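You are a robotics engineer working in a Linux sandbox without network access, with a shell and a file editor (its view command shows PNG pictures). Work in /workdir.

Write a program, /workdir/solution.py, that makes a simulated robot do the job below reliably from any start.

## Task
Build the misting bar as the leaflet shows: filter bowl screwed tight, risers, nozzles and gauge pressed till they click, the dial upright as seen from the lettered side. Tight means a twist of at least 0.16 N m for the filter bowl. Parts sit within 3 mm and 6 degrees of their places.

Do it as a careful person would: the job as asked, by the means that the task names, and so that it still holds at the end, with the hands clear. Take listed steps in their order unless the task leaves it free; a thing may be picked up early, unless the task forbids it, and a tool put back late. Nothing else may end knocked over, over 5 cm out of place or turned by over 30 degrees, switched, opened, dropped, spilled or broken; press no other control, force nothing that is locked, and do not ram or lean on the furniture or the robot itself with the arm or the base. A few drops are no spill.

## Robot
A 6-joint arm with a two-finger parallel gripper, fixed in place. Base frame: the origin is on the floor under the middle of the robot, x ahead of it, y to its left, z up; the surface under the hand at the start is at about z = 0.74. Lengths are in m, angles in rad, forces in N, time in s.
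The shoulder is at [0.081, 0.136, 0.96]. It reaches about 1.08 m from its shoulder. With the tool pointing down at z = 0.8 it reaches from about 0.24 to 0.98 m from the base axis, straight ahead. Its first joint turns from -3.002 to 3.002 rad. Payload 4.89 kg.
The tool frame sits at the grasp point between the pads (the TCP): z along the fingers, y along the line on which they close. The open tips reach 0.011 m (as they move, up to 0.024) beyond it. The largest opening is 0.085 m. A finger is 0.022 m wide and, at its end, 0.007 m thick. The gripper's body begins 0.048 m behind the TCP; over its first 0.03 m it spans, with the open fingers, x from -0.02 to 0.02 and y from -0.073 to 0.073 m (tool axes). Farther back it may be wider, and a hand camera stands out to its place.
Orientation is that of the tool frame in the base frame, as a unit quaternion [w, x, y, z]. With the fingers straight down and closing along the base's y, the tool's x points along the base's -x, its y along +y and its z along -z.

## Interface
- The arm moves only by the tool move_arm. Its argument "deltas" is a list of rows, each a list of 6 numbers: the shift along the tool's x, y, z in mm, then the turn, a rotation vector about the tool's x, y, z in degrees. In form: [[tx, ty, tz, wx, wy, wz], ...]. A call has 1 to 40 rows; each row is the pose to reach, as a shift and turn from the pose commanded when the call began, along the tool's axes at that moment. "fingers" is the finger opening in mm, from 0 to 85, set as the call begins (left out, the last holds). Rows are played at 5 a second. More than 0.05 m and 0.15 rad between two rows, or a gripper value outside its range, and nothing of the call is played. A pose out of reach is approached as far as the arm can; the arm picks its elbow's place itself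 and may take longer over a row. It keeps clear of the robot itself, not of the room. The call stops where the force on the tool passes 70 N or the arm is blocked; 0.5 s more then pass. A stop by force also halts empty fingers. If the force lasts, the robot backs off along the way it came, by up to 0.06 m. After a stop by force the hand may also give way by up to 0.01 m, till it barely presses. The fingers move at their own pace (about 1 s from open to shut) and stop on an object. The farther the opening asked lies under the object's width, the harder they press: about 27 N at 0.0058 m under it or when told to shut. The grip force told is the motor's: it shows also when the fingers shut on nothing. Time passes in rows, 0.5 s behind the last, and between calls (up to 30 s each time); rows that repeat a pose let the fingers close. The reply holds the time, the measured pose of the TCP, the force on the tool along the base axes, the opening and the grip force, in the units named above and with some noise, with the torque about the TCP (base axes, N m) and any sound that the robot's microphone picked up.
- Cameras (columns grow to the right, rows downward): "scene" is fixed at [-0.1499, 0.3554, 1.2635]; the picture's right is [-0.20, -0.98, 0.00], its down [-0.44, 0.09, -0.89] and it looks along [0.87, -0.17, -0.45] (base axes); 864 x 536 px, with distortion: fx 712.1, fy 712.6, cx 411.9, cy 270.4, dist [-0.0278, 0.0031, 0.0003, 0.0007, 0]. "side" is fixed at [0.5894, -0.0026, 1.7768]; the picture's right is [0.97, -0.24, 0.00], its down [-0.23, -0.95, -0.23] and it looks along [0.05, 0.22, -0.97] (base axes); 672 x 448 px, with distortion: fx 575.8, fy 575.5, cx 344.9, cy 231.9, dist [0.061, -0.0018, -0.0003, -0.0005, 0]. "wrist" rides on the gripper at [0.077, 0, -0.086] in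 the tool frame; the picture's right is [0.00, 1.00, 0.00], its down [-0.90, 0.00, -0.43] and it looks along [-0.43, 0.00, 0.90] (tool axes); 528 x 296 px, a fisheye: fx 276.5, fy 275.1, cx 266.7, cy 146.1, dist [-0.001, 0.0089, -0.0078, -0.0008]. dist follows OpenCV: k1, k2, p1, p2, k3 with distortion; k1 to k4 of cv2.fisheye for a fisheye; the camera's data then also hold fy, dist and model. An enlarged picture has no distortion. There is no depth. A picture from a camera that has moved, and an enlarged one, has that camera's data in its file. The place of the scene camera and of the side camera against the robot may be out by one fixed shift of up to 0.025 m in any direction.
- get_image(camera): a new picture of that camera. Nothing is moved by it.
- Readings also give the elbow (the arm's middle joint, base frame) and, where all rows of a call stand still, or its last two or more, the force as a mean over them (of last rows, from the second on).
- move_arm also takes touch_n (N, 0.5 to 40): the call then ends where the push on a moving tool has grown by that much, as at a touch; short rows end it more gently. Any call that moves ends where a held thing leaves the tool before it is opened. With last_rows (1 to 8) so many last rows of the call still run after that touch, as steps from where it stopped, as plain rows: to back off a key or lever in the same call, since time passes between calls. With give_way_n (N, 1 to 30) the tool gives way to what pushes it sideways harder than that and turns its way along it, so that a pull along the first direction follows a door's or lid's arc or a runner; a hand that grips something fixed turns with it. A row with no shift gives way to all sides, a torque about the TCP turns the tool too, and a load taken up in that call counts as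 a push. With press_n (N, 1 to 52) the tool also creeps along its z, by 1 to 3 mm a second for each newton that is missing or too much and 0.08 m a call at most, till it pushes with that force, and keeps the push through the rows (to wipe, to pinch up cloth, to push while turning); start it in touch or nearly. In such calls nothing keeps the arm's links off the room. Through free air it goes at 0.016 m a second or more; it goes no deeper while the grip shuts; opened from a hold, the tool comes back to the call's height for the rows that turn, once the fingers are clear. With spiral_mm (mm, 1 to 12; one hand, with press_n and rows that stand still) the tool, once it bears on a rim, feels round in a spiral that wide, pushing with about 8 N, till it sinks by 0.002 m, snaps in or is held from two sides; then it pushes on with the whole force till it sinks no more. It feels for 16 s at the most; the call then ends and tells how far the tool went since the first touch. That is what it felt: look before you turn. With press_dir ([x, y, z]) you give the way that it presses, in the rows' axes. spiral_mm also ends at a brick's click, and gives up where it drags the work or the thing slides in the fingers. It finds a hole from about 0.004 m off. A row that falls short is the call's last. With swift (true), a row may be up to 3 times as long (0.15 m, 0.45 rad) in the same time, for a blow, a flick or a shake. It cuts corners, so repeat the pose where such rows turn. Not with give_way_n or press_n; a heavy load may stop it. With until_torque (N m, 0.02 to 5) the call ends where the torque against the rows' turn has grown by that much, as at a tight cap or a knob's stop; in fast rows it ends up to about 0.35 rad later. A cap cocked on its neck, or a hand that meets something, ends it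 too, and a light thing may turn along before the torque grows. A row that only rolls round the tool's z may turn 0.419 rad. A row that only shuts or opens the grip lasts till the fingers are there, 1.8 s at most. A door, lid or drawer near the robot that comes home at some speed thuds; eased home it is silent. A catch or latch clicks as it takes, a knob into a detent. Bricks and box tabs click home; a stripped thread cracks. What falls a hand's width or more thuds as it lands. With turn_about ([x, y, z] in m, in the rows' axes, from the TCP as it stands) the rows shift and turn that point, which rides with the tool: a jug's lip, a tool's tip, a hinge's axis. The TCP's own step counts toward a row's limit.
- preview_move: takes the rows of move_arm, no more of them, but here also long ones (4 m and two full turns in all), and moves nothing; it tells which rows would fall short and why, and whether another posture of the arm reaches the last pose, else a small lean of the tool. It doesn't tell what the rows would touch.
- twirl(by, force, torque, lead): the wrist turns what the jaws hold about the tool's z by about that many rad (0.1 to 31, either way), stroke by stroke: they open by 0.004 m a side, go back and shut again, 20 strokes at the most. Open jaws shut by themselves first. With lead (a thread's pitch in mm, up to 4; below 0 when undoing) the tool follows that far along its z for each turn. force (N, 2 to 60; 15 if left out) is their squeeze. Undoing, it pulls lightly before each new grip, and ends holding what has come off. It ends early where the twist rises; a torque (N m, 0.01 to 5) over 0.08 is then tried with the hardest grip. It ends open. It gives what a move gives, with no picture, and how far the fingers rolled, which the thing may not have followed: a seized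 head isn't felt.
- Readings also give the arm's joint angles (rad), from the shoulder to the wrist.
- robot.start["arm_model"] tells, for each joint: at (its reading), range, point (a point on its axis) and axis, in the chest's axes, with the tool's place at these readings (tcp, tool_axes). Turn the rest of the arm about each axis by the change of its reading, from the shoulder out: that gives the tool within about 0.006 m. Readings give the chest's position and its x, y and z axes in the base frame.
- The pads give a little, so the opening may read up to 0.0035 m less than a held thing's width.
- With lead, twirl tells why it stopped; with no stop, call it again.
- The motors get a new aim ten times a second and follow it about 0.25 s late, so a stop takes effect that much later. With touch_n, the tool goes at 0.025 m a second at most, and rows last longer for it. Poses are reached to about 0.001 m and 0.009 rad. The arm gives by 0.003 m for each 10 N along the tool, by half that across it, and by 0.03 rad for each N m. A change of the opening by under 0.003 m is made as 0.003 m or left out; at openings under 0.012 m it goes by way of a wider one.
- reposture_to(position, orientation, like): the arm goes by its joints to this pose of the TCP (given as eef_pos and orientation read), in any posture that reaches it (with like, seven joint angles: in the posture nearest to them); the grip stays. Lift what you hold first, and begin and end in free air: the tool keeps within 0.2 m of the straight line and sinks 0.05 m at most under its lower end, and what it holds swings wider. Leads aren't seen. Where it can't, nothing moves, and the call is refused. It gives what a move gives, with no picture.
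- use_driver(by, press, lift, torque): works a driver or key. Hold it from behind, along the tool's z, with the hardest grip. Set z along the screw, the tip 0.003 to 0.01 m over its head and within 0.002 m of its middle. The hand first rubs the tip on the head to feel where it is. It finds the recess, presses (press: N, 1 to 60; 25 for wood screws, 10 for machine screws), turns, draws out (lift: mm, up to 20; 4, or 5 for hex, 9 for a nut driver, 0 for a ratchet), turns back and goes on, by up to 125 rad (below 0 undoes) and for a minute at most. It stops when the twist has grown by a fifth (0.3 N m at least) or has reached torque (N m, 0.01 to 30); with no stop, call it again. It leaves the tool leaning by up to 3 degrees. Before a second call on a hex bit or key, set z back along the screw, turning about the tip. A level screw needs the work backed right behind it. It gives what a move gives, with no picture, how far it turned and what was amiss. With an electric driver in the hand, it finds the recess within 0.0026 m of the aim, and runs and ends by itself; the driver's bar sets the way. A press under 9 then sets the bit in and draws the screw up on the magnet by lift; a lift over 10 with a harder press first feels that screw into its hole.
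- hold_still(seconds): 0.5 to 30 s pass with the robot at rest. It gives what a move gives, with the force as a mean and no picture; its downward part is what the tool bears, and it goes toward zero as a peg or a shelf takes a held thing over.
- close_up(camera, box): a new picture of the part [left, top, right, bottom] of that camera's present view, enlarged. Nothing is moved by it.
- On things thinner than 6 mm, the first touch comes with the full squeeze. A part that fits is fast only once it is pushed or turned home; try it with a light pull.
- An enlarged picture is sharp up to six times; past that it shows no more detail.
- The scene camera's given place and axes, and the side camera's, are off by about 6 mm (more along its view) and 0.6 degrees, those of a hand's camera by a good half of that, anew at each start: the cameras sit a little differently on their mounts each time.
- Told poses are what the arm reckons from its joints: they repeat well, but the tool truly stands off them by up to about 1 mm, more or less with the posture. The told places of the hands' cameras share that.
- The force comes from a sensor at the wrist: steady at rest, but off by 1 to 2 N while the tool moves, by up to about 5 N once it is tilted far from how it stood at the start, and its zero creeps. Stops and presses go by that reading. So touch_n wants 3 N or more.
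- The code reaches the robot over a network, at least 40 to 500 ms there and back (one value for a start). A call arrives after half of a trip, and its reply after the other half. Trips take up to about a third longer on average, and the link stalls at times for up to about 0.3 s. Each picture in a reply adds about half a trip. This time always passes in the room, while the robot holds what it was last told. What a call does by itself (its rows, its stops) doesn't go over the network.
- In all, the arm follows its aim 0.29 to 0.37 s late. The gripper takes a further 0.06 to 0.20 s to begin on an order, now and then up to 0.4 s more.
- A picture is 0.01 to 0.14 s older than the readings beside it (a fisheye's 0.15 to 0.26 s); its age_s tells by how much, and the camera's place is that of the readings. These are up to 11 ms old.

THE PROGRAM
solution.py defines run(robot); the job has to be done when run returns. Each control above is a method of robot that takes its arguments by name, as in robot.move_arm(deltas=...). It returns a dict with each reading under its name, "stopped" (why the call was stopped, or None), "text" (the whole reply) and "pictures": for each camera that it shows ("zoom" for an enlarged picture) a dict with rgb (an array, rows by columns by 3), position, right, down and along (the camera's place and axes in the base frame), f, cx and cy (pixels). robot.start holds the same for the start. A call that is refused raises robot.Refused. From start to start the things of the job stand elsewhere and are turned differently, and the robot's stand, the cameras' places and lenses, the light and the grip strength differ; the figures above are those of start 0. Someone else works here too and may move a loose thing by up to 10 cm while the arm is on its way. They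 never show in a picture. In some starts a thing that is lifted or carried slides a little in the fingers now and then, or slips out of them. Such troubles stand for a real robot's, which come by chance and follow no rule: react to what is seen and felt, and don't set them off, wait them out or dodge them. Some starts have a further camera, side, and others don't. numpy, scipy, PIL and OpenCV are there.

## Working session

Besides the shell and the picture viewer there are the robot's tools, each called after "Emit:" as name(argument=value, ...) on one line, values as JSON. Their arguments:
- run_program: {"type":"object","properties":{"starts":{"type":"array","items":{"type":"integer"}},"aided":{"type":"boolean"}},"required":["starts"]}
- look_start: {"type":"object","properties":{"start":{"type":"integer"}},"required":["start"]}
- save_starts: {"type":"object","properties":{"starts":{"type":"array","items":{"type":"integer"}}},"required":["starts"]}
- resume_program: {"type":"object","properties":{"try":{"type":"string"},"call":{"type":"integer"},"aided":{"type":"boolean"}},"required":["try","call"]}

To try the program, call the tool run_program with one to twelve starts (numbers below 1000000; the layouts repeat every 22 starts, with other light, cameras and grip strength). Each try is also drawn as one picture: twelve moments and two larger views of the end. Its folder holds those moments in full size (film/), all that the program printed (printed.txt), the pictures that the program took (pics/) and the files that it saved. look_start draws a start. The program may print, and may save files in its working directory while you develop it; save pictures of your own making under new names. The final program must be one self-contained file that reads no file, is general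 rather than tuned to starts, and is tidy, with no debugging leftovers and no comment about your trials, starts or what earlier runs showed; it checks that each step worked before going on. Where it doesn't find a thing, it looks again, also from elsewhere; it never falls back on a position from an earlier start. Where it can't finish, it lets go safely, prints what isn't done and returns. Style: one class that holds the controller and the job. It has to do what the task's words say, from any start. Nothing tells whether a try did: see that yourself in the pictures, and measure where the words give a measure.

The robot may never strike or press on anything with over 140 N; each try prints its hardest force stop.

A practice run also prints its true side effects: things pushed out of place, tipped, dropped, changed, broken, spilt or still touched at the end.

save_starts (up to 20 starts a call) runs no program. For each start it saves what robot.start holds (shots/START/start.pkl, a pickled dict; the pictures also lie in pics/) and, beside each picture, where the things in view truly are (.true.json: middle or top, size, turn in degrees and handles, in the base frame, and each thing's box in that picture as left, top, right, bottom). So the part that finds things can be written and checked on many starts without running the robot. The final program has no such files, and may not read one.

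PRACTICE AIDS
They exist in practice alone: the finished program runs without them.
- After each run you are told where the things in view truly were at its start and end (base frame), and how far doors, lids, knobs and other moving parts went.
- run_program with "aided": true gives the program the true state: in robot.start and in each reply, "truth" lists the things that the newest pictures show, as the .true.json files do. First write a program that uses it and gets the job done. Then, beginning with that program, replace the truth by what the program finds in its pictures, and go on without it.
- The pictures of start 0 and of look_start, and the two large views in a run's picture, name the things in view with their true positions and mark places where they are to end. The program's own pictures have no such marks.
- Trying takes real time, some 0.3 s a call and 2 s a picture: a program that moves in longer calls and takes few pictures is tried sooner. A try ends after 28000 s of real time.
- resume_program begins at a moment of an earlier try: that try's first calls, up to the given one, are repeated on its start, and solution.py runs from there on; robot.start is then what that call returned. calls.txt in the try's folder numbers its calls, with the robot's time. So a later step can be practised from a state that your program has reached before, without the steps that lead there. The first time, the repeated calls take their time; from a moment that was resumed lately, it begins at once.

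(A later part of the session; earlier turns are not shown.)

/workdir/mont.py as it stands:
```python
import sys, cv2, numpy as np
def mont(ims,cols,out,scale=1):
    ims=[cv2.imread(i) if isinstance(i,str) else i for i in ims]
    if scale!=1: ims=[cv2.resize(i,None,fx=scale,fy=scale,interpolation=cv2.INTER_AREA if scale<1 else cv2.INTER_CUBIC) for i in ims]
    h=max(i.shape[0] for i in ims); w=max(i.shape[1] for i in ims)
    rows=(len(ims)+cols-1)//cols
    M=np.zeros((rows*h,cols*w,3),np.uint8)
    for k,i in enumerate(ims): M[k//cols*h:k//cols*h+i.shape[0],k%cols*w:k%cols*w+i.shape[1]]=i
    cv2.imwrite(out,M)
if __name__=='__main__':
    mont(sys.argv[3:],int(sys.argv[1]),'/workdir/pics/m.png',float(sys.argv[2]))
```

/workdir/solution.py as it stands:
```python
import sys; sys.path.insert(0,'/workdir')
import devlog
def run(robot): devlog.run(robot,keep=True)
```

View /workdir/runs/020_start0/film.png

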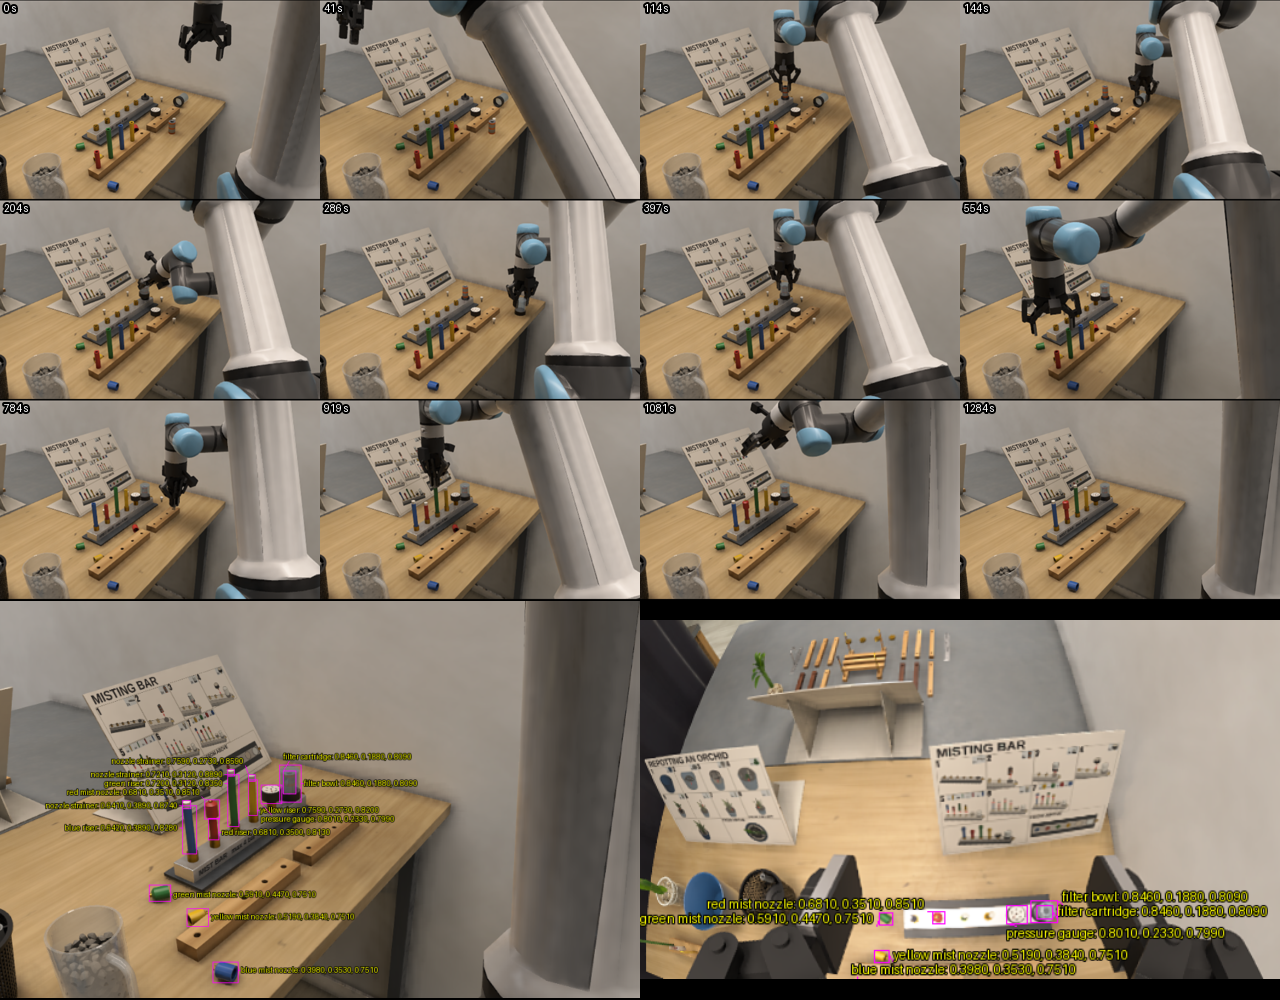

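```bash
cd /workdir/runs/020_start0; clean(){ sed -e 's/{"joints allow[^]]*\]}\?//; s/np.float64//g; s/stopped in row \([0-9]*\): the force on the tool changed.*/TOUCH\1/; s/  */ /g'; }; sed -n 191,440p log.txt | clean | cut -c1-170
```

```text
 #139 t354 n16 {'touch_n': 6} [134.4 -0.3 99.5] F [ 0. -0.5 0. ] Tz -0.01 w 54.0 
 #140 t355 n1 [134.5 -0.2 99.8] F [ 0.2 -0.4 -0.4] Tz 0.0 w 54.0 
 #141 t357 n1 {'fingers': 0} [138. -3. 101.8] F [ -3. -12.4 2.7] Tz 0.03 w 40.7 
 #142 t359 n2 [138. -2.6 101.8] F [ -1.7 -11. 3.8] Tz 0.05 w 40.7 
 #143 t368 n40 {'until_torque': 0.2} [131.2 6.7 100.1] F [-6.9 3.8 -0.3] Tz 0.0 w 40.7 
 #144 t369 n4 {'until_torque': 0.2} [135.9 3.7 99.9] F [-3.8 13.5 -5. ] Tz 0.0 w 40.7 
 > release
 #145 t370 n1 [135.9 3.6 99.9] F [-4.1 6.8 -0.4] Tz -0.02 w 40.7 
 #146 t372 n1 {'fingers': (51.0)} [135.7 3.7 99.9] F [-0.7 -0.2 -0.6] Tz -0.01 w 50.7 
 #147 t374 n1 [135.7 3.7 99.9] F [-0.8 0. -0.1] Tz 0.0 w 50.7 
 #148 t375 n5 [138.3 2.9 160.2] F [-0.4 -0.1 -0.7] Tz -0.01 w 50.7 
 > stroke
 > clasp
 #149 t388 n40 {'fingers': (53.0)} [1.344e+02 1.000e-01 1.562e+02] F [-0.3 0. -0.7] Tz -0.01 w 53.6 
 #150 t390 n4 {'fingers': (53.0)} [134.3 0. 156. ] F [-0.3 -0.3 -1.1] Tz 0.0 w 53.6 
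 #151 t394 n16 {'touch_n': 6} [135.3 0.2 95.6] F [-0.3 0.6 0.6] Tz 0.01 w 53.6 
 #152 t395 n1 [134.6 -0.3 95.9] F [-0.4 0.3 -0.1] Tz 0.0 w 53.6 
 #153 t397 n1 {'fingers': 0} [134.4 0.2 96. ] F [ 0. 3.2 -0.4] Tz 0.0 w 40.3 
 #154 t398 n2 [134.4 0.2 96. ] F [ 0.6 2.7 -0.5] Tz 0.01 w 40.3 
 #155 t407 n40 {'until_torque': 0.2} [136.1 -2.6 94.3] F [-2.7 -6.2 0.1] Tz 0.03 w 40.3 
 #156 t409 n4 {'until_torque': 0.2} [135.3 0.4 94.2] F [ 4. -7.5 -5.3] Tz 0.0 w 40.3 
 > release
 #157 t410 n1 [135.3 0.6 94.2] F [-0.5 -3. 0.1] Tz 0.02 w 40.3 
 #158 t412 n1 {'fingers': (51.0)} [134. 2. 96.5] F [-0.5 -0.2 -1. ] Tz -0.01 w 51.4 
 #159 t413 n1 [133.9 2.1 96.5] F [-0.4 -0.4 -0.4] Tz 0.0 w 51.4 
 #160 t415 n5 [134.1 1.9 156.4] F [-1.1 0.3 -0.9] Tz -0.02 w 51.4 
 > stroke
 > clasp
 #161 t426 n40 {'fingers': (53.0)} [134.3 0.3 156.1] F [-0.8 0. -0.1] Tz 0.0 w 51.4 
 #162 t428 n6 {'fingers': (53.0)} [134.2 0.3 156.1] F [-0.3 0.5 -0.2] Tz -0.01 w 51.4 
 #163 t432 n15 {'touch_n': 6} [134.5 -0.2 96.1] F [-0.3 0.6 -0.4] Tz 0.0 w 51.4 
 #164 t433 n1 [ 1.346e+02 -1.000e-01 9.630e+01] F [-0.1 0.5 -0.2] Tz 0.0 w 51.4 
 #165 t435 n1 {'fingers': 0} [133.9 1.3 96.3] F [4.4 1.9 0.1] Tz 0.01 w 40.3 
 #166 t436 n2 [133.9 1.3 96.3] F [3.6 1.9 0.1] Tz 0.03 w 40.3 
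 #167 t445 n40 {'until_torque': 0.2} [136.1 -3.5 95.1] F [ 2.6 -6.4 -0.3] Tz 0.03 w 40.3 
 #168 t447 n4 {'until_torque': 0.2} [134.4 -0.4 94.7] F [ 3.6 -7.6 -3. ] Tz 0.02 w 40.3 
 > release
 #169 t448 n1 [134.3 -0.3 94.7] F [ 1.8 -6.8 -1.7] Tz -0.01 w 40.3 
 #170 t450 n1 {'fingers': (51.0)} [134.4 -0.4 94.7] F [ 0. 0.5 -1.6] Tz 0.0 w 51.1 
 #171 t451 n1 [134.4 -0.4 94.7] F [ 0. 0.1 -1.6] Tz -0.01 w 51.1 
 #172 t453 n6 [132. 0.7 157.4] F [-0.5 -0.3 -0.8] Tz -0.01 w 51.1 
 > stroke
 > clasp
 #173 t465 n40 {'fingers': (53.0)} [134.8 0.5 154.3] F [ 0.2 0.1 -1. ] Tz -0.01 w 54.4 
 #174 t467 n6 {'fingers': (53.0)} [134.8 -0.3 154.4] F [-0.6 0.3 -0.1] Tz 0.01 w 54.4 
 #175 t471 n15 {'touch_n': 6} [134.7 -0.3 94.8] F [-0.3 0.3 0.6] Tz 0.01 w 54.4 
 #176 t472 n1 [134.2 0.6 94.8] F [-0.6 0.2 -0.1] Tz 0.01 w 54.4 
 #177 t474 n1 {'fingers': 0} [134.1 0.9 94.9] F [ 0.8 2.3 -0.3] Tz 0.01 w 40.3 
 #178 t476 n2 [134.1 0.9 94.9] F [ 1.1 2.5 -0.1] Tz 0.01 w 40.3 
 #179 t482 n40 {'until_torque': 0.2} [135.6 0.3 94. ] F [-0.1 0.5 -0.3] Tz -0.29 w 40.3 stopped in row 27: the torque grew by the amount asked; the commanded pose is now 
 #180 t483 n1 [135.5 0.2 94. ] F [-0.3 0.3 -0.4] Tz 0.31 w 40.3 
 #181 t484 n2 [135.5 0.2 94. ] F [-0.8 0.9 -0.7] Tz 0.24 w 40.3 
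 #182 t486 n1 {'fingers': (53.0)} [135.4 0.3 94. ] F [-0.2 1.1 0. ] Tz 0.0 w 53.6 
 #183 t488 n5 [135. 0.4 153.9] F [-0.8 0.2 -0.8] Tz -0.01 w 53.6 
 #184 t490 n1 {'fingers': 85.0} [135.1 0.5 154. ] F [-0.9 0.3 -0.9] Tz -0.01 w 85.1 
 #186 t492 n4 {'fingers': 85.0} [127.2 44.4 174.1] F [-1.4 -0.2 -0.1] Tz 0.0 w 85.1 
 study bowl foot[134.3 1.2 37.6] ax[0.01 0. 1. ] sc0.62 err[0.1 1. 1.1] 0d
DONE bowl 368s
CHECKPOINT 187
INSTALL gauge foot[70.5 0. 38. ] ax[0. 0. 1.] sc0.00
 > locate
 > pick
 plan merit 0.84 phi 15 tilt 12 open 54 3.3s
 #188 t500 n17 {'fingers': 85.0} [ 69.6 -93.8 120.5] F [-0.7 -0.9 -0.1] Tz 0.01 w 85.1 
 #190 t502 n4 {'fingers': 85.0} [114.5 -97.3 140.3] F [-0.4 0.2 -0.1] Tz -0.02 w 85.1 
 study gauge foot[ 69.9 -95.6 -0.3] ax[-0. -0. 1.] sc0.68 err[-0.8 0.2 -0.8] 0d
 plan merit 0.87 phi 15 tilt 15 open 54 2.6s
 > clasp
 #192 t508 n4 {'fingers': (54.0)} [ 69.5 -95.2 101.3] F [-0.1 0.3 -0.1] Tz -0.01 w 54.4 
 #193 t512 n16 {'touch_n': 6} [ 70.5 -94.7 39.5] F [0. 0.3 0.3] Tz -0.01 w 54.4 
 #194 t513 n1 [ 69.6 -95.2 40.8] F [-0.3 0.5 -0.5] Tz -0.02 w 54.4 
 #195 t515 n1 {'fingers': 0} [ 69.6 -95.3 40.8] F [-0.3 0.8 0. ] Tz -0.03 w 39.6 
 #196 t516 n2 [ 69.6 -95.3 40.8] F [ 0.2 0.7 -0.1] Tz -0.02 w 39.6 
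 #197 t519 n6 [ 69.8 -95.2 100.3] F [-0.5 0.5 -1.7] Tz -0.04 w 39.6 
 > insert
 > bring
 #198 t522 n14 [ 70.3 0.6 115.2] F [-0.6 0.1 -1.1] Tz -0.03 w 39.6 
 grip gauge foot[68.4 3.7 73.6] ax[ 0.11 -0.06 0.99] sc0.68 moved [3.4 1.6 1.5] phi 8.1 err[-0.1 2. -1.1] 6d
 dial 73.0
 #200 t527 n13 [ 70.4 -2.7 113.4] F [-0.2 -0.3 -1.1] Tz -0.02 w 39.6 
 grip gauge foot[74.3 2.2 72.8] ax[-0.1 -0.08 0.99] sc0.68 moved [-3.9 -0.4 -1.7] phi 15.2 err[-0.7 0.9 -0.9] 14d
 #202 t529 n4 [70.2 -1.6 97.8] F [-0.7 -1.2 -0.4] Tz -0.05 w 39.6 
 #203 t530 n1 [70.1 -1.9 96.5] F [-0.7 -0.7 0.1] Tz -0.03 w 39.6 
 #204 t533 n9 {'touch_n': 5} [70.4 -0.6 88.9] F [-0.4 1.1 -0.8] Tz -0.03 w 39.6 TOUCH9
 > secure
 > set_dial
 grip gauge foot[70.2 1.3 48.2] ax[ 0. -0.01 1. ] sc0.68 moved [ 0. 0.1 -0.3] phi 15.4 err[-1.3 1.5 -0.3] 0d
 dial -0.2
 #206 t536 n10 {'press_n': 22, 'press_dir': [-0.26, -0.01, 0.96]} [70.4 -0.4 78.9] F [-6. 2.1 22.4] Tz -0.08 w 39.6 , 'heard': 'snap'}
 > release
 #207 t538 n3 [70.5 -0.3 78.9] F [-2.5 2.1 9.9] Tz -0.09 w 39.6 
 #208 t540 n1 {'fingers': (50.0)} [70.5 -0.3 78.9] F [-0.3 -0.7 0.1] Tz -0.04 w 50.0 
 #209 t541 n1 [70.5 -0.3 78.9] F [-0.8 -0.8 -0.1] Tz -0.04 w 50.0 
 #210 t543 n6 [ 70.1 -1.3 134.6] F [-0.5 -0.8 -0.5] Tz -0.04 w 50.0 
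 #211 t545 n1 {'fingers': 85.0} [ 70.1 -1.3 134.3] F [-0.6 -0.6 -0.8] Tz -0.04 w 85.1 
 #213 t547 n4 {'fingers': 85.0} [ 42.5 33.9 153.9] F [ 0. -1. -0.9] Tz -0.05 w 84.7 
 study gauge foot[70.4 1.4 37.9] ax[0. 0. 1.] sc0.53 err[-0.4 1. -0.6] 0d
DONE gauge 55s
CHECKPOINT 214
INSTALL red riser foot[-97.5 -0. 38. ] ax[0. 0. 1.] sc0.00
 > locate
 > pick
 plan merit 0.89 phi 0 tilt 2 open 28 2.8s
 #215 t554 n13 {'fingers': 85.0} [-277.2 -129.7 155.2] F [-0.6 0. 0.2] Tz 0.0 w 84.7 
 #217 t556 n4 {'fingers': 85.0} [-241. -157.5 175. ] F [-0.2 0.2 -0.5] Tz -0.01 w 85.1 
 study red riser foot[-277.8 -129.5 9.8] ax[-0. 0. 1.] sc0.93 err[-0.6 1.3 -0.3] 0d
 plan merit 0.96 phi 0 tilt 0 open 28 3.0s
 > clasp
 #219 t562 n4 {'fingers': (28.0)} [-277.9 -129. 136.6] F [-0.6 -0.3 -0.2] Tz 0.0 w 28.1 
 #220 t566 n15 {'touch_n': 6} [-277.9 -129.1 76.8] F [-0.4 -0.4 0.1] Tz 0.01 w 28.5 
 #221 t567 n1 [-277.9 -129.2 76.9] F [-0.4 -0.5 0.1] Tz 0.0 w 28.1 
 #222 t568 n1 {'fingers': 0} [-277.9 -130.6 77.2] F [ 0.4 -0.5 -0.2] Tz 0.01 w 13.7 
 #223 t570 n2 [-277.9 -130.6 77.1] F [ 0.4 -0.5 -0.1] Tz 0.01 w 13.7 
 #224 t572 n6 [-277.8 -130.2 137. ] F [-0.7 0.3 -1.3] Tz -0.01 w 13.7 
 > insert
 > bring
 #225 t575 n10 [-98.4 0.3 140.4] F [-0.2 0.6 -0.7] Tz 0.0 w 13.7 
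 grip red riser foot[-98.4 2.1 73.4] ax[0. 0. 1.] sc0.93 moved [-0.6 1.7 -0.4] phi -0.0 err[-0.9 1.7 -0.6] 0d
 #227 t577 n5 [-98.1 -1.7 123.8] F [-0.8 -0.3 0.5] Tz 0.0 w 13.7 
 #228 t578 n1 [-97.5 -2.6 123.1] F [ 0.2 -0.5 -0.4] Tz 0.0 w 13.7 
 #229 t581 n13 {'touch_n': 5} [-97.3 -1.1 113.9] F [-0.3 1.1 -0.2] Tz -0.01 w 13.7 TOUCH9
 #230 t599 n3 {'press_n': 9, 'press_dir': [-0.0, -0.01, 1.0], 'spiral_mm': 4} [-96.4 -1.9 105. ] F [ 1.6 10. 6.6] Tz -0.01 w 13.7 , 'the tool went since the first touch':
 > secure
 #231 t602 n10 {'press_n': 22, 'press_dir': [-0.02, -0.01, 1.0]} [-96.7 -1.9 103.8] F [-1.8 8.9 20.9] Tz 0.01 w 14.1 , 'heard': 'snap'}
 > release
 #232 t604 n3 [-96.9 -1.8 103.8] F [0.7 7.7 9.2] Tz -0.01 w 14.1 
 #233 t605 n1 {'fingers': (24.0)} [-97.2 -1.7 103.8] F [-0.4 0.4 -0.6] Tz -0.01 w 24.1 
 #234 t606 n1 [-97.1 -1.7 103.5] F [-0.2 0.1 -0.4] Tz -0.01 w 24.1 
 #235 t609 n6 [-96. -3.5 158.8] F [-0.9 0. -0.9] Tz 0.0 w 24.1 
 #236 t611 n1 {'fingers': 85.0} [-96. -3.4 158.8] F [-0.9 0.2 -1. ] Tz -0.01 w 84.7 
 #238 t613 n4 {'fingers': 85.0} [-124.9 30.5 178.8] F [ 0.1 -0.5 -0.7] Tz -0.02 w 84.7 
 study red riser foot[-97.6 -0.3 38. ] ax[-0. 0. 1.] sc0.95 err[-1. 1.4 -1. ] 0d
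DONE red riser 66s
CHECKPOINT 239
INSTALL yellow riser foot[12.5 0. 38. ] ax[0. 0. 1.] sc0.00
 > locate
 > pick
 plan merit 0.96 phi -0 tilt 1 open 28 4.8s
 #240 t621 n6 {'fingers': 85.0} [-121.8 -130. 173.5] F [-0.1 0.1 -0.4] Tz -0.01 w 84.7 
 #242 t623 n4 {'fingers': 85.0} [-150.6 -95.6 193.4] F [-0.2 -0.5 -0.5] Tz -0.02 w 84.7 
 study yellow riser foot[-121.8 -129.7 10.2] ax[-0. 0. 1.] sc0.95 err[-1. 0.6 -0.3] 0d
 plan merit 0.97 phi 0 tilt 0 open 28 4.7s
 > clasp
 #244 t630 n4 {'fingers': (28.0)} [-122.1 -129.7 152. ] F [-0.6 0.2 -0.5] Tz -0.01 w 28.1 
 #245 t634 n15 {'touch_n': 6} [-122.6 -129.6 91.9] F [-0.2 0.8 0.1] Tz -0.01 w 28.1 
 #246 t635 n1 [-122.7 -129.7 92. ] F [-0.2 0.6 0.3] Tz 0.0 w 28.1 
 #247 t637 n1 {'fingers': 0} [-122. -130.6 92. ] F [-0.1 0.4 -0.7] Tz -0.01 w 14.1 
 #248 t638 n2 [-122. -130.6 92. ] F [ 0. 0.2 -0.8] Tz -0.01 w 14.1 
 #249 t640 n5 [-122.4 -130.5 152.6] F [-0.5 0.3 -2. ] Tz -0.01 w 14.1 
 > insert
 > bring
 #250 t642 n7 [ 12.4 -0. 154.5] F [-0.4 0.8 -0.1] Tz -0.01 w 14.1 
 grip yellow riser foot[12.3 1.6 72.2] ax[0. 0.01 1. ] sc0.95 moved [-0.5 0.8 0.5] phi 0.1 err[-0.4 1.4 -1.3] 0d
 #252 t645 n4 [ 12.2 -1.5 139.8] F [-0.1 0.2 0.3] Tz 0.0 w 14.1 
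 #253 t646 n1 [ 12.8 -2. 138.7] F [-0.3 0.4 0. ] Tz 0.0 w 14.1 
 #254 t649 n13 {'touch_n': 5} [ 12.4 -1.7 121.2] F [-0.4 -0.3 3.1] Tz -0.02 w 14.1 
 > secure
 #255 t652 n10 {'press_n': 22, 'press_dir': [-0.0, -0.01, 1.0]} [ 12. -1.8 120.1] F [-1. 1.1 20.4] Tz -0.02 w 14.1 , 'heard': 'snap'}
 > release
 #256 t654 n3 [ 12. -1.8 120. ] F [2.1 1.9 8.7] Tz 0.02 w 14.1 
 #257 t656 n1 {'fingers': (24.0)} [ 12. -1.7 120. ] F [-0.3 -0.5 -0.6] Tz -0.01 w 24.1 
 #258 t657 n1 [ 11.9 -1.6 120. ] F [-0.1 0. -0.5] Tz -0.01 w 24.1 
 #259 t659 n5 [ 12.2 -2.8 174.9] F [-0.1 0.2 -1. ] Tz 0.0 w 24.1 
 #260 t660 n1 {'fingers': 85.0} [ 12.1 -2.7 174.7] F [ 0. 0. -1.1] Tz -0.01 w 85.1 
 #262 t663 n4 {'fingers': 85.0} [-17.1 32. 194.3] F [-0.3 -0.5 -1.3] Tz -0.01 w 85.1 
 study yellow riser foot[11.9 0.4 39.1] ax[-0. -0. 1.] sc0.89 err[-1. 1.3 0.6] 0d
DONE yellow riser 50s
CHECKPOINT 263
INSTALL blue riser foot[-152.5 0. 38. ] ax[0. 0. 1.] sc0.00
 > locate
 > pick
 plan merit 0.95 phi -0 tilt 0 open 28 3.9s
 #264 t670 n8 {'fingers': 85.0} [-174.5 -130.8 191.3] F [ 0.6 0. -0.3] Tz -0.02 w 85.1 
 #266 t672 n4 {'fingers': 85.0} [-203.9 -96.3 210.7] F [-1.1 -0.6 -0.4] Tz 0.0 w 85.1 
 study blue riser foot[-173.6 -130. 10.4] ax[-0. 0. 1.] sc0.60 err[-0.5 0.3 0.4] 0d
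 plan merit 0.98 phi -0 tilt 0 open 28 2.8s
 > clasp
 #268 t678 n4 {'fingers': (28.0)} [-174.4 -129.6 167.5] F [-0.2 0.4 -0.5] Tz 0.01 w 27.8 
 #269 t682 n16 {'touch_n': 6} [-173.6 -130.1 107.3] F [-0.6 0.4 -0.6] Tz 0.01 w 27.8 
 #270 t683 n1 [-173.6 -130.1 107.2] F [-0.3 0.3 -0.4] Tz 0.01 w 27.8 
 #271 t684 n1 {'fingers': 0} [-173.6 -130.1 107.2] F [-0.7 0.3 -0.2] Tz 0.01 w 14.1 
 #272 t686 n2 [-173.6 -130.1 107.2] F [-0.5 0.4 -0.2] Tz 0.0 w 14.1 
 #273 t688 n6 [-173.4 -129.9 167.7] F [-0.2 -0.3 -1.2] Tz 0.0 w 14.1 
 > insert
 > bring
 #274 t690 n6 [-152.5 0.2 168.9] F [-0.5 -0.4 0.1] Tz 0.0 w 14.1 
 grip blue riser foot[-153. 0.7 71.3] ax[0.03 0. 1. ] sc0.60 moved [-0.1 0.9 0.8] phi -1.5 err[ 0.2 1. -0.7] 1d
 #276 t692 n4 [-154.9 -0.7 154.5] F [-0.5 -0.3 -0.2] Tz 0.01 w 14.1 
 #277 t693 n1 [-154.2 -1.8 153.4] F [-1. 0.2 -0.2] Tz 0.01 w 14.1 
 #278 t696 n13 {'touch_n': 5} [-154.5 -0.4 136.1] F [-0.8 -2.8 1.7] Tz 0.0 w 14.1 
 > secure
 #279 t700 n10 {'press_n': 22, 'press_dir': [0.02, 0.02, 1.0]} [-153.9 -0.6 134.8] F [-5.2 -5.5 20.5] Tz 0.01 w 14.1 , 'heard': 'snap'}
 > release
 #280 t701 n3 [-153.6 -1.1 134.8] F [-0.2 -1.9 7.9] Tz 0.0 w 14.1 
 #281 t703 n1 {'fingers': (24.0)} [-153.6 -1.4 135.1] F [0.2 0.3 0.1] Tz 0.01 w 24.1 
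 #282 t704 n1 [-153.6 -1.5 135.1] F [0.2 0.2 0.1] Tz 0.01 w 24.1 
 #283 t706 n6 [-154.8 -1.1 191.3] F [-0.6 0.1 -0.9] Tz 0.0 w 24.1 
 #284 t708 n1 {'fingers': 85.0} [-154.8 -1.2 191. ] F [ 0. -0.1 -1. ] Tz 0.01 w 84.7 
 #286 t710 n4 {'fingers': 85.0} [-184. 32.7 210.9] F [-0.6 -0.4 -0.5] Tz 0.01 w 84.7 
 study blue riser foot[-152.8 -0.8 38.3] ax[-0. 0. 1.] sc0.91 err[-1. 0.8 -0.7] 0d
DONE blue riser 47s
CHECKPOINT 287
INSTALL green riser foot[-42.5 -0. 38. ] ax[0. 0. 1.] sc0.00
 > locate
 > pick
 plan merit 0.97 phi 0 tilt 0 open 28 3.8s
 #288 t717 n6 {'fingers': 85.0} [-224.1 -130.8 202.2] F [-0.4 -0.1 -0.4] Tz 0.02 w 84.7 
 #290 t719 n4 {'fingers': 85.0} [-254. -97. 222.5] F [ 0.2 -0.9 -0.3] Tz 0.0 w 84.7 
 study green riser foot[-225.6 -129.7 9.9] ax[-0. -0. 1.] sc0.75 err[-0.8 1.2 -0.7] 0d
 plan merit 0.97 phi -0 tilt 0 open 28 5.9s
 > clasp
 #292 t728 n4 {'fingers': (28.0)} [-225.9 -129.4 180. ] F [-1. 0.5 -0.1] Tz 0.01 w 28.1 
 #293 t732 n16 {'touch_n': 6} [-225.8 -129. 120. ] F [-1.3 0.1 0.1] Tz 0.01 w 28.1 
 #294 t733 n1 [-225.1 -130.2 119.1] F [-0.9 0.6 -0.4] Tz 0.0 w 28.1 
 #295 t734 n1 {'fingers': 0} [-225.8 -130.4 119.1] F [-0.6 1. 0.2] Tz 0.0 w 14.1 
 #296 t736 n2 [-225.8 -130.4 119.1] F [-0.2 0.8 0.5] Tz 0.0 w 14.1 
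 #297 t738 n6 [-225.7 -130.6 179.3] F [-0.6 -0.5 -1.1] Tz 0.0 w 14.1 
 > insert
 > bring
 #298 t741 n12 [-4.280e+01 -1.000e-01 1.833e+02] F [-0.8 0.2 0.2] Tz 0.02 w 14.1 
 grip green riser foot[-42.8 1.1 73.4] ax[0.01 0. 1. ] sc0.75 moved [-0.2 0.6 0.7] phi -0.3 err[-0.1 0.7 -1.1] 0d
 #300 t744 n5 [-43.2 -1.9 166.6] F [-0.1 -0.2 0. ] Tz 0.02 w 14.1 
 #301 t745 n1 [-42.3 -1.4 165.8] F [-0.8 0.1 0.1] Tz 0.02 w 14.1 
 #302 t748 n13 {'touch_n': 5} [-43.1 -1.4 148.4] F [-0.3 -0.3 2.3] Tz 0.01 w 14.1 
 > secure
 #303 t751 n10 {'press_n': 22, 'press_dir': [-0.0, -0.0, 1.0]} [-43. -1.1 147.2] F [-1.9 -1.3 21.7] Tz 0.03 w 14.1 , 'heard': 'snap'}
 > release
 #304 t753 n3 [-43.1 -1.2 147.2] F [-0.4 -0.8 9.6] Tz 0.01 w 14.1 
 #305 t754 n1 {'fingers': (24.0)} [-42.9 -1.2 147.1] F [-1.3 -0.2 -0.2] Tz 0.0 w 24.1 
 #306 t756 n1 [-43. -1.1 147.2] F [-0.7 -0.2 -0.2] Tz 0.0 w 24.1 
 #307 t758 n6 [-43.9 -1.8 202.6] F [-0.3 0. -0.5] Tz 0.01 w 24.1 
 #308 t760 n1 {'fingers': 85.0} [-43.8 -1.7 202.5] F [-0.8 -0.3 -0.3] Tz 0.01 w 85.1 
 #310 t762 n4 {'fingers': 85.0} [-62.9 39. 222.3] F [-0.4 -0.1 -0.6] Tz 0.0 w 85.1 
 study green riser foot[-42.6 0. 37.9] ax[-0. 0. 1.] sc0.94 err[-0.4 1.1 -0.6] 0d
DONE green riser 52s
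CHECKPOINT 311
INSTALL strainer foot[-97.5 -0. 92. ] ax[0. 0. 1.] sc0.00
 > locate
 > pick
 plan merit 0.42 phi 0 tilt 4 open 26 1.8s
 #312 t767 n10 {'fingers': 85.0} [ 75.9 -172.1 121.3] F [-1. -0.7 0. ] Tz 0.01 w 85.1 
 #314 t770 n4 {'fingers': 85.0} [ 33.7 -157.2 141.3] F [-1. -0.5 -0.6] Tz 0.01 w 85.1 
 study strainer foot[ 76.2 -172.7 -0.2] ax[-0.01 -0.01 1. ] sc0.74 err[-1.6 0.8 -0.8] 1d
 plan merit 0.46 phi -0 tilt 1 open 26 2.1s
 > clasp
 #316 t774 n4 {'fingers': (26.0)} [ 75.6 -172.9 101.3] F [-0.7 0.2 -0.3] Tz 0.02 w 26.3 
 #317 t778 n16 {'touch_n': 6} [ 75.7 -172.6 41.4] F [-0.9 -0.3 0.1] Tz 0.03 w 26.3 
 #318 t779 n1 [ 75.7 -172.6 41.6] F [-1.1 0.1 0.3] Tz 0.03 w 26.3 
 #319 t781 n1 {'fingers': 0} [ 75.8 -172.8 40.7] F [-1.1 0.2 -0.1] Tz 0.0 w 11.8 
 #320 t782 n2 [ 75.8 -172.8 40.7] F [-0.7 -0.4 0. ] Tz 0.02 w 11.8 
```

```bash
cd /workdir/runs/020_start0; clean(){ sed -e 's/{"joints allow[^]]*\]}\?//; s/np.float64//g; s/stopped in row \([0-9]*\): the force on the tool changed.*/TOUCH\1/; s/  */ /g'; }; sed -n 441,640p log.txt | clean | cut -c1-170 | grep -v -E "n[12] (\{'fingers[^}]*\} )?\[|> " | head -110; grep -m1 "commanded pose now lies" log.txt | cut -c90-420; grep -m1 "it sank" log.txt | cut -c100-520;  grep -m1 "torque grew" log.txt | cut -c80-420
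```

```text
 #321 t784 n6 [ 75.3 -173.3 101.3] F [ 0.1 0. -0.8] Tz 0.0 w 11.8 
 #322 t788 n15 [-97.4 -1.2 168.5] F [-0.5 0. -0.1] Tz 0.01 w 11.8 
 grip strainer foot[-9.830e+01 -1.000e-01 1.275e+02] ax[-0.02 -0.01 1. ] sc0.74 moved [-0.9 1. 0. ] phi 0.6 err[-1.7 1.3 -1. ] 1d
 #324 t791 n4 [-96.4 -0.2 153. ] F [ 0. -0.6 -0.4] Tz 0.01 w 11.8 
 #326 t796 n14 {'touch_n': 5} [-96.3 -0.7 132.9] F [0.1 0.4 1.9] Tz 0.0 w 11.8 
 #329 t800 n6 [-96.4 -1. 192.2] F [-0.6 -0.2 -1.9] Tz 0.0 w 21.5 
 #332 t804 n4 {'fingers': 85.0} [-141.2 3. 212.4] F [ 0.3 -0.3 -0.6] Tz 0.0 w 85.1 
 study strainer foot[-97.8 -0.6 91.8] ax[0. 0. 1.] sc0.82 err[-1. 1.1 -0.7] 0d
DONE strainer 43s
CHECKPOINT 333
INSTALL strainer foot[ 12.5 0. 107. ] ax[0. 0. 1.] sc0.00
 plan merit 0.35 phi 0 tilt 3 open 26 1.8s
 #334 t810 n12 {'fingers': 85.0} [204.9 -37.6 122.8] F [-1.1 -0.4 -0.7] Tz 0.02 w 85.1 
 #336 t813 n6 {'fingers': 85.0} [159.4 -34.5 143.3] F [-0.2 -0.1 0.6] Tz 0.01 w 85.1 
 study strainer foot[204.8 -37.4 0.3] ax[-0. -0.01 1. ] sc0.74 err[-1.7 0.5 -0.2] 1d
 plan merit 0.37 phi 0 tilt 1 open 26 1.3s
 #338 t817 n7 {'fingers': (26.0)} [204.8 -38. 103.4] F [-0.6 0.3 0.7] Tz 0.0 w 25.9 
 #339 t821 n15 {'touch_n': 6} [205.1 -37.8 43.6] F [ 0. -0.4 -0.5] Tz 0.0 w 25.9 
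 #343 t827 n5 [204.8 -37.5 104.2] F [-0.7 -0.4 -1.1] Tz 0.01 w 11.8 
 #344 t830 n9 [ 11.5 1. 186.4] F [ 0.3 -0.8 -0.8] Tz 0.01 w 11.8 
 grip strainer foot[ 12.3 2. 141.3] ax[-0.03 0. 1. ] sc0.74 moved [-1. -0.9 1.6] phi -0.6 err[-0.8 1.6 -1.3] 4d
 #346 t832 n4 [ 13.2 -0.7 171.8] F [-0.5 -0.1 0.4] Tz 0.02 w 11.8 
 #348 t838 n14 {'touch_n': 5} [ 12.8 -1.1 151.3] F [-0.3 0.7 0.5] Tz 0.01 w 11.8 TOUCH14
 #351 t842 n5 [ 13.1 -1.8 210.8] F [-0.3 0. -0.5] Tz 0.0 w 21.5 
 #354 t846 n4 {'fingers': 85.0} [-31.3 -10.1 231.3] F [-0.4 -0.2 -0.6] Tz 0.0 w 85.1 
 study strainer foot[ 11.8 -0.7 107.1] ax[-0.01 0.01 1. ] sc0.87 err[-1. 0.4 -0.4] 1d
DONE strainer 42s
CHECKPOINT 355
INSTALL strainer foot[-152.5 0. 122. ] ax[0. 0. 1.] sc0.00
 plan merit 0.34 phi -15 tilt 15 open 26 0.8s
 #356 t851 n9 {'fingers': 85.0} [168.8 115.7 120. ] F [-0.6 -0.1 -0.9] Tz -0.01 w 85.1 
 #358 t853 n4 {'fingers': 85.0} [124.6 107.2 140.8] F [ 0.8 0.1 -0.3] Tz 0.03 w 85.1 
 study strainer foot[167.4 121.8 1. ] ax[-0. -0.02 1. ] sc0.61 err[-1.2 -0.3 0.5] 1d
 plan merit 0.35 phi -15 tilt 16 open 26 1.1s
 #360 t856 n4 {'fingers': (26.0)} [167.8 115.7 101.1] F [ 0.3 0. -0.6] Tz 0.01 w 25.9 
 #361 t860 n15 {'touch_n': 6} [168.6 115.4 41.9] F [ 0.5 -0.1 0. ] Tz 0.02 w 25.9 
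 #365 t866 n5 [168.2 115.1 100.9] F [-0.6 0.4 -1.1] Tz -0.03 w 11.8 
 #366 t870 n14 [-147.1 -0.8 198.6] F [ 0.1 -0.3 -0.2] Tz -0.02 w 11.8 
 grip strainer foot[-1.533e+02 1.000e-01 1.563e+02] ax[-0. -0.03 1. ] sc0.61 moved [-0.2 -0.3 1.5] phi -14.8 err[-1.4 -0.2 -1.2] 2d
 #368 t873 n4 [-146.1 1.6 183.9] F [-0.9 -1.2 0. ] Tz -0.04 w 11.8 
 #370 t877 n14 {'touch_n': 5} [-146.1 -0.2 169.1] F [-2.8 -1.8 0.3] Tz -0.03 w 11.8 TOUCH12
 #373 t882 n5 [-146. 0. 229.3] F [-0.8 -1. 0.8] Tz -0.05 w 21.5 
 #376 t886 n4 {'fingers': 85.0} [-149.3 -44.4 250. ] F [-1. -1.2 -0.1] Tz -0.06 w 85.1 
 study strainer foot[-152.3 -2.3 123.1] ax[-0. -0.01 1. ] sc0.85 err[ 0.3 -0.1 0.6] 0d
DONE strainer 39s
CHECKPOINT 377
INSTALL strainer foot[-42.5 -0. 137. ] ax[0. 0. 1.] sc0.00
 plan merit 0.46 phi 0 tilt 0 open 26 2.3s
 #378 t892 n9 {'fingers': 85.0} [-18. 91.6 120. ] F [-0.9 0. 0.4] Tz 0.02 w 85.1 
 #380 t894 n4 {'fingers': 85.0} [-14.9 136.2 140.2] F [-1. -0.3 -0.8] Tz 0.02 w 85.1 
 study strainer foot[-18.3 91.9 0.8] ax[ 0.01 -0.01 1. ] sc0.75 err[-0.7 0.2 0.3] 1d
 plan merit 0.46 phi -0 tilt 1 open 26 2.0s
 #382 t898 n4 {'fingers': (26.0)} [-17.6 91.7 102.3] F [-0.5 0.2 -1.1] Tz 0.01 w 26.3 
 #383 t902 n16 {'touch_n': 6} [-18.3 91.7 42.8] F [ 0. -0.4 0.2] Tz 0.02 w 26.3 
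 #387 t909 n6 [-18.6 91.7 102.4] F [-0.3 -0.3 -1.2] Tz 0.01 w 11.5 
 #388 t912 n10 [-43.3 0.4 215.9] F [ 0. -0.3 0.2] Tz 0.01 w 11.5 
 grip strainer foot[-4.170e+01 1.000e-01 1.732e+02] ax[-0.03 -0.01 1. ] sc0.75 moved [1.2 0.1 0.7] phi -2.2 err[ 0.2 -0.5 0.7] 2d
 #390 t914 n5 [-42.1 0.7 198.7] F [-0.1 0.5 0.9] Tz 0.01 w 11.5 
 #392 t919 n14 {'touch_n': 5} [-42.6 0.4 180.6] F [-1.3 -3.3 4.4] Tz 0.01 w 11.5 
 #396 t925 n6 [-42.5 0.5 240. ] F [ 0.4 -0.2 -1.1] Tz 0.01 w 21.5 
 #399 t929 n4 {'fingers': 85.0} [-45.6 -44.3 259.5] F [-0.1 -0.1 -0.4] Tz 0.0 w 84.7 
 study strainer foot[-42.8 -0.6 137.7] ax[-0.01 0. 1. ] sc0.82 err[-1.2 -0.3 0.2] 0d
DONE strainer 43s
CHECKPOINT 400
INSTALL red nozzle foot[-97.5 -0. 96. ] ax[0. 0. 1.] sc0.00
 plan merit 0.33 phi -90 tilt 4 open 36 VIA red nozzle foot[ 226.9 -193.6 10.8] ax[-0.72 -0.69 0. ] sc0.00 2.6s
 #401 t937 n19 {'fingers': 85.0} [-43.3 -82. 112.5] F [-0.1 0.1 0.1] Tz 0.01 w 84.7 
 #403 t940 n4 {'fingers': 85.0} [ -10.6 -111.8 132.6] F [-0.4 1.5 -1.5] Tz -0.01 w 84.7 
 study red nozzle foot[-50.2 -89.8 10.1] ax[0.67 0.74 0.02] sc0.92 err[-1.2 0.9 -1.1] 1d
 plan merit 0.43 phi -90 tilt 1 open 36 VIA red nozzle foot[ 226.9 -193.6 10.8] ax[-0.72 -0.69 0. ] sc0.00 3.0s
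 #405 t945 n4 {'fingers': (35.6)} [-42.2 -81.8 92.3] F [-0.2 -0.8 -0.7] Tz 0.0 w 35.5 
 #406 t949 n16 {'touch_n': 6} [-42.1 -81.4 32.1] F [-0.9 -0.8 0.7] Tz 0.03 w 35.5 
 #410 t955 n5 [-42.9 -81.1 91.8] F [-0.4 -0.3 -1.6] Tz 0.0 w 21.1 
 #411 t962 n28 [ 222.2 -205.1 63.2] F [ 0. -0.6 -0.5] Tz -0.01 w 21.1 
 grip red nozzle foot[ 227.4 -193.1 42.1] ax[-0.72 -0.7 -0.01] sc0.92 moved [-0.3 0.6 0.1] phi -90.2 err[-0.4 -0.9 -1.6] 87d
 #413 t964 n5 [ 221.7 -205.6 38.6] F [-0.7 0.2 0.5] Tz -0.03 w 21.1 
 #414 t967 n9 {'touch_n': 3} [ 221.6 -205.7 31.4] F [ 0.5 -0.3 0.3] Tz 0.0 w 21.1 TOUCH9
 #417 t972 n5 [ 221.9 -205.4 91.9] F [-0.7 -0.1 -0.1] Tz -0.04 w 31.4 
 plan merit -0.18 phi 60 tilt 30 open 36 0.5s
 #418 t978 n27 {'fingers': 85.0} [ 210.1 -210.4 110.3] F [-0.1 1.1 -1.6] Tz -0.08 w 84.7 
 #420 t981 n4 {'fingers': 85.0} [ 178.6 -178. 130. ] F [ 0.3 1.5 -1.7] Tz -0.09 w 84.7 
 study red nozzle foot[ 227. -190.9 9.6] ax[-0.73 -0.68 0.04] sc0.82 err[-1. 1.6 -1.3] 96d
 plan merit -0.10 phi 45 tilt 43 open 36 0.7s
 #422 t984 n4 {'fingers': (35.6)} [ 205.5 -210.9 89.4] F [ 0.2 2.2 -1.2] Tz -0.2 w 35.9 
 #423 t988 n16 {'touch_n': 6} [ 204.9 -211.2 29.1] F [ 0. 1.6 -0.4] Tz -0.13 w 35.9 
 #427 t994 n6 [ 205.6 -210.8 88.7] F [ 0.2 2.2 -1.8] Tz -0.21 w 21.5 
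 #428 t1001 n30 [-96.4 -16.9 168.5] F [-0.1 1.2 -0.9] Tz -0.11 w 21.5 
 grip red nozzle foot[-95.7 0.5 138. ] ax[0.02 0.03 1. ] sc0.82 moved [-1.3 0.2 0. ] phi 46.6 err[ 0.7 0.4 -1.5] 5d
 #430 t1004 n5 [-98.6 -18.4 151.1] F [ 0.6 1.4 -1.2] Tz -0.08 w 21.5 
 #432 t1008 n17 {'touch_n': 5} [-98.9 -18. 136.5] F [-0.1 0.5 -0.8] Tz -0.06 w 21.1 TOUCH12
 #433 t1012 n3 {'press_n': 9, 'press_dir': [-0.73, -0.01, 0.68], 'spiral_mm': 4} [-98.9 -18.8 129.4] F [1. 2. 0.9] Tz -0.15 w 21.1 stopped in row 3: it sank and bears aga
 #434 t1014 n10 {'press_n': 22, 'press_dir': [-0.75, -0.02, 0.67]} [-98.8 -19.1 123.2] F [-0.8 1.2 21.2] Tz -0.05 w 21.1 , 'heard': 'snap'}
 #438 t1021 n6 [-98.5 -19.4 177. ] F [ 1.2 0.6 -1.7] Tz 0.01 w 31.8 
 #441 t1025 n4 {'fingers': 85.0} [-53.8 -21.1 197.7] F [-0.2 0.9 -0.7] Tz -0.1 w 85.1 
 study red nozzle foot[-97.5 -0.9 95.5] ax[-0.01 0. 1. ] sc0.78 err[-0.1 -0. -0.9] 2d
DONE red nozzle 96s
CHECKPOINT 442
INSTALL yellow nozzle foot[ 12.5 0. 111. ] ax[0. 0. 1.] sc0.00
 ! pick there is no way to grasp it
 #443 t1053 n5 [-53.8 -21.4 247.5] F [ 0.8 0.7 -1.5] Tz -0.02 w 85.1 
 ! pick there is no way to grasp it
 #444 t1081 n5 [-54.2 -21.4 297.6] F [ 0.6 0.7 -2.1] Tz -0.03 w 85.1 
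 ! pick there is no way to grasp it
 #445 t1106 n5 [-54.2 -21.1 347.6] F [ 0.9 0.6 -1.7] Tz -0.02 w 85.1 
 ! pick there is no way to grasp it
 #446 t1132 n5 [-54.3 -21.2 397.7] F [ 0.2 1.1 -1.5] Tz -0.09 w 85.1 
 ! pick there is no way to grasp it
 #447 t1158 n5 [-54.4 -21.1 447.2] F [ 0.8 0.9 -1.2] Tz -0.04 w 85.1 
stopped in row 8: the force on the tool changed by as much as was asked; the commanded pose now lies on the row's line, as far along as the tool got {"joints allow a turn about the tool's z of": [0.175, -5.76], 'stopped in row 8': "the force on the tool changed by as much as was asked; the commanded pose now lies on the row's lin
8.2] F [ 0.8  1.4 -0.7] Tz -0.12 w 40.0 stopped in row 3: it sank and bears again, or is held from two sides; the commanded pose is now the measured one {"joints allow a turn about the tool's z of": [0.175, -5.76], 'the tool went since the first touch': [-0.0011, -0.0011, -0.0058], 'stopped in row 3': 'it sank and bears again, or is held from two sides; the commanded pose is now the measured one'}
] Tz -0.29 w 40.3 stopped in row 27: the torque grew by the amount asked; the commanded pose is now the measured one {"joints allow a turn about the tool's z of": [2.443, -3.491], 'stopped in row 27': 'the torque grew by the amount asked; the commanded pose is now the measured one'}
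```

```bash
cd /workdir/runs/020_start0/ov; python3 ../../../mont.py 4 0.6 0085_grip.jpg 0093_grip.jpg 0095_grip.jpg 0124_grip.jpg 0199_grip.jpg 0205_grip.jpg 0226_grip.jpg 0045_grip.jpg $(ls *_grip.jpg | tail -4); ls *_grip.jpg | tail -6
```

```text
0323_grip.jpg
0345_grip.jpg
0367_grip.jpg
0389_grip.jpg
0412_grip.jpg
0429_grip.jpg
```

View /workdir/pics/m.png

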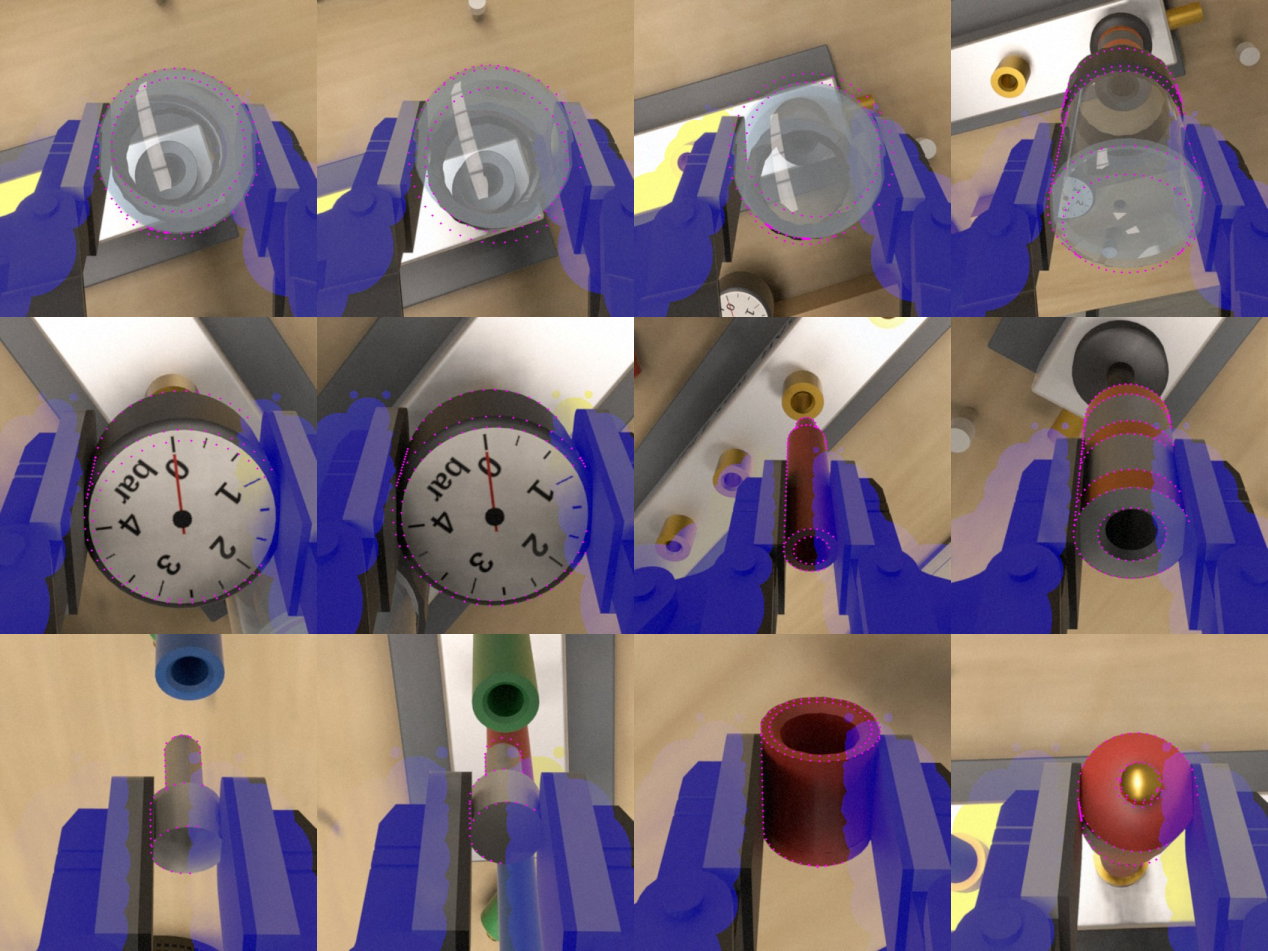

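```bash
cd /workdir/runs; for d in 019_* 018_*; do echo $d $(stat -c %y $d/solution.py | cut -c12-19) $(stat -c %y $d/pics/$(ls $d/pics | head -1) | cut -c12-19) $(stat -c %y $d/film.png | cut -c12-19) $(tail -1 $d/printed.txt); done; nproc; cd 020_start0; ls pics | head -8; for f in $(ls ck_*.pkl | sort -t_ -k2 -n); do echo $f $(stat -c %y $f | cut -c12-19) $(sed -n "$(echo $f | tr -dc 0-9)p" calls.txt); done
```

```text
019_start103 20:35:47 00:00:00 00:00:00 real 67.5920786857605
019_start104 20:36:46 00:00:00 00:00:00 real 48.10523271560669
019_start105 20:35:44 00:00:00 00:00:00 real 50.590683460235596
019_start106 20:35:46 00:00:00 00:00:00 real 60.6574432849884
019_start107 20:35:46 00:00:00 00:00:00 real 60.93127632141113
019_start108 20:37:08 00:00:00 00:00:00 real 47.44025373458862
019_start109 20:36:43 00:00:00 00:00:00 real 44.53049921989441
019_start110 20:36:46 00:00:00 00:00:00 real 46.85470914840698
019_start111 20:37:06 00:00:00 00:00:00 real 51.59449887275696
019_start112 20:36:45 00:00:00 00:00:00 real 48.7678587436676
018_start101 20:34:02 00:00:00 00:00:00 real 46.80426597595215
018_start102 20:34:00 00:00:00 00:00:00 real 42.513219594955444
2
000_scene.json
000_scene.png
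000_side.json
000_side.png
000_wrist.json
000_wrist.png
002_zoom.json
002_zoom.png
ck_33.pkl 21:22:03 33 48.8 s close_up
ck_56.pkl 21:23:06 56 123.7 s close_up
ck_187.pkl 21:29:59 187 492.0 s close_up
ck_214.pkl 21:30:57 214 547.0 s close_up
ck_239.pkl 21:32:17 239 613.2 s close_up
ck_263.pkl 21:33:08 263 663.0 s close_up
ck_287.pkl 21:33:58 287 710.4 s close_up
ck_311.pkl 21:34:55 311 762.0 s close_up
ck_333.pkl 21:35:36 333 804.6 s close_up
ck_355.pkl 21:36:14 355 846.6 s close_up
ck_377.pkl 21:36:50 377 886.0 s close_up
ck_400.pkl 21:37:33 400 929.4 s close_up
ck_442.pkl 21:39:24 442 1025.4 s close_up
```

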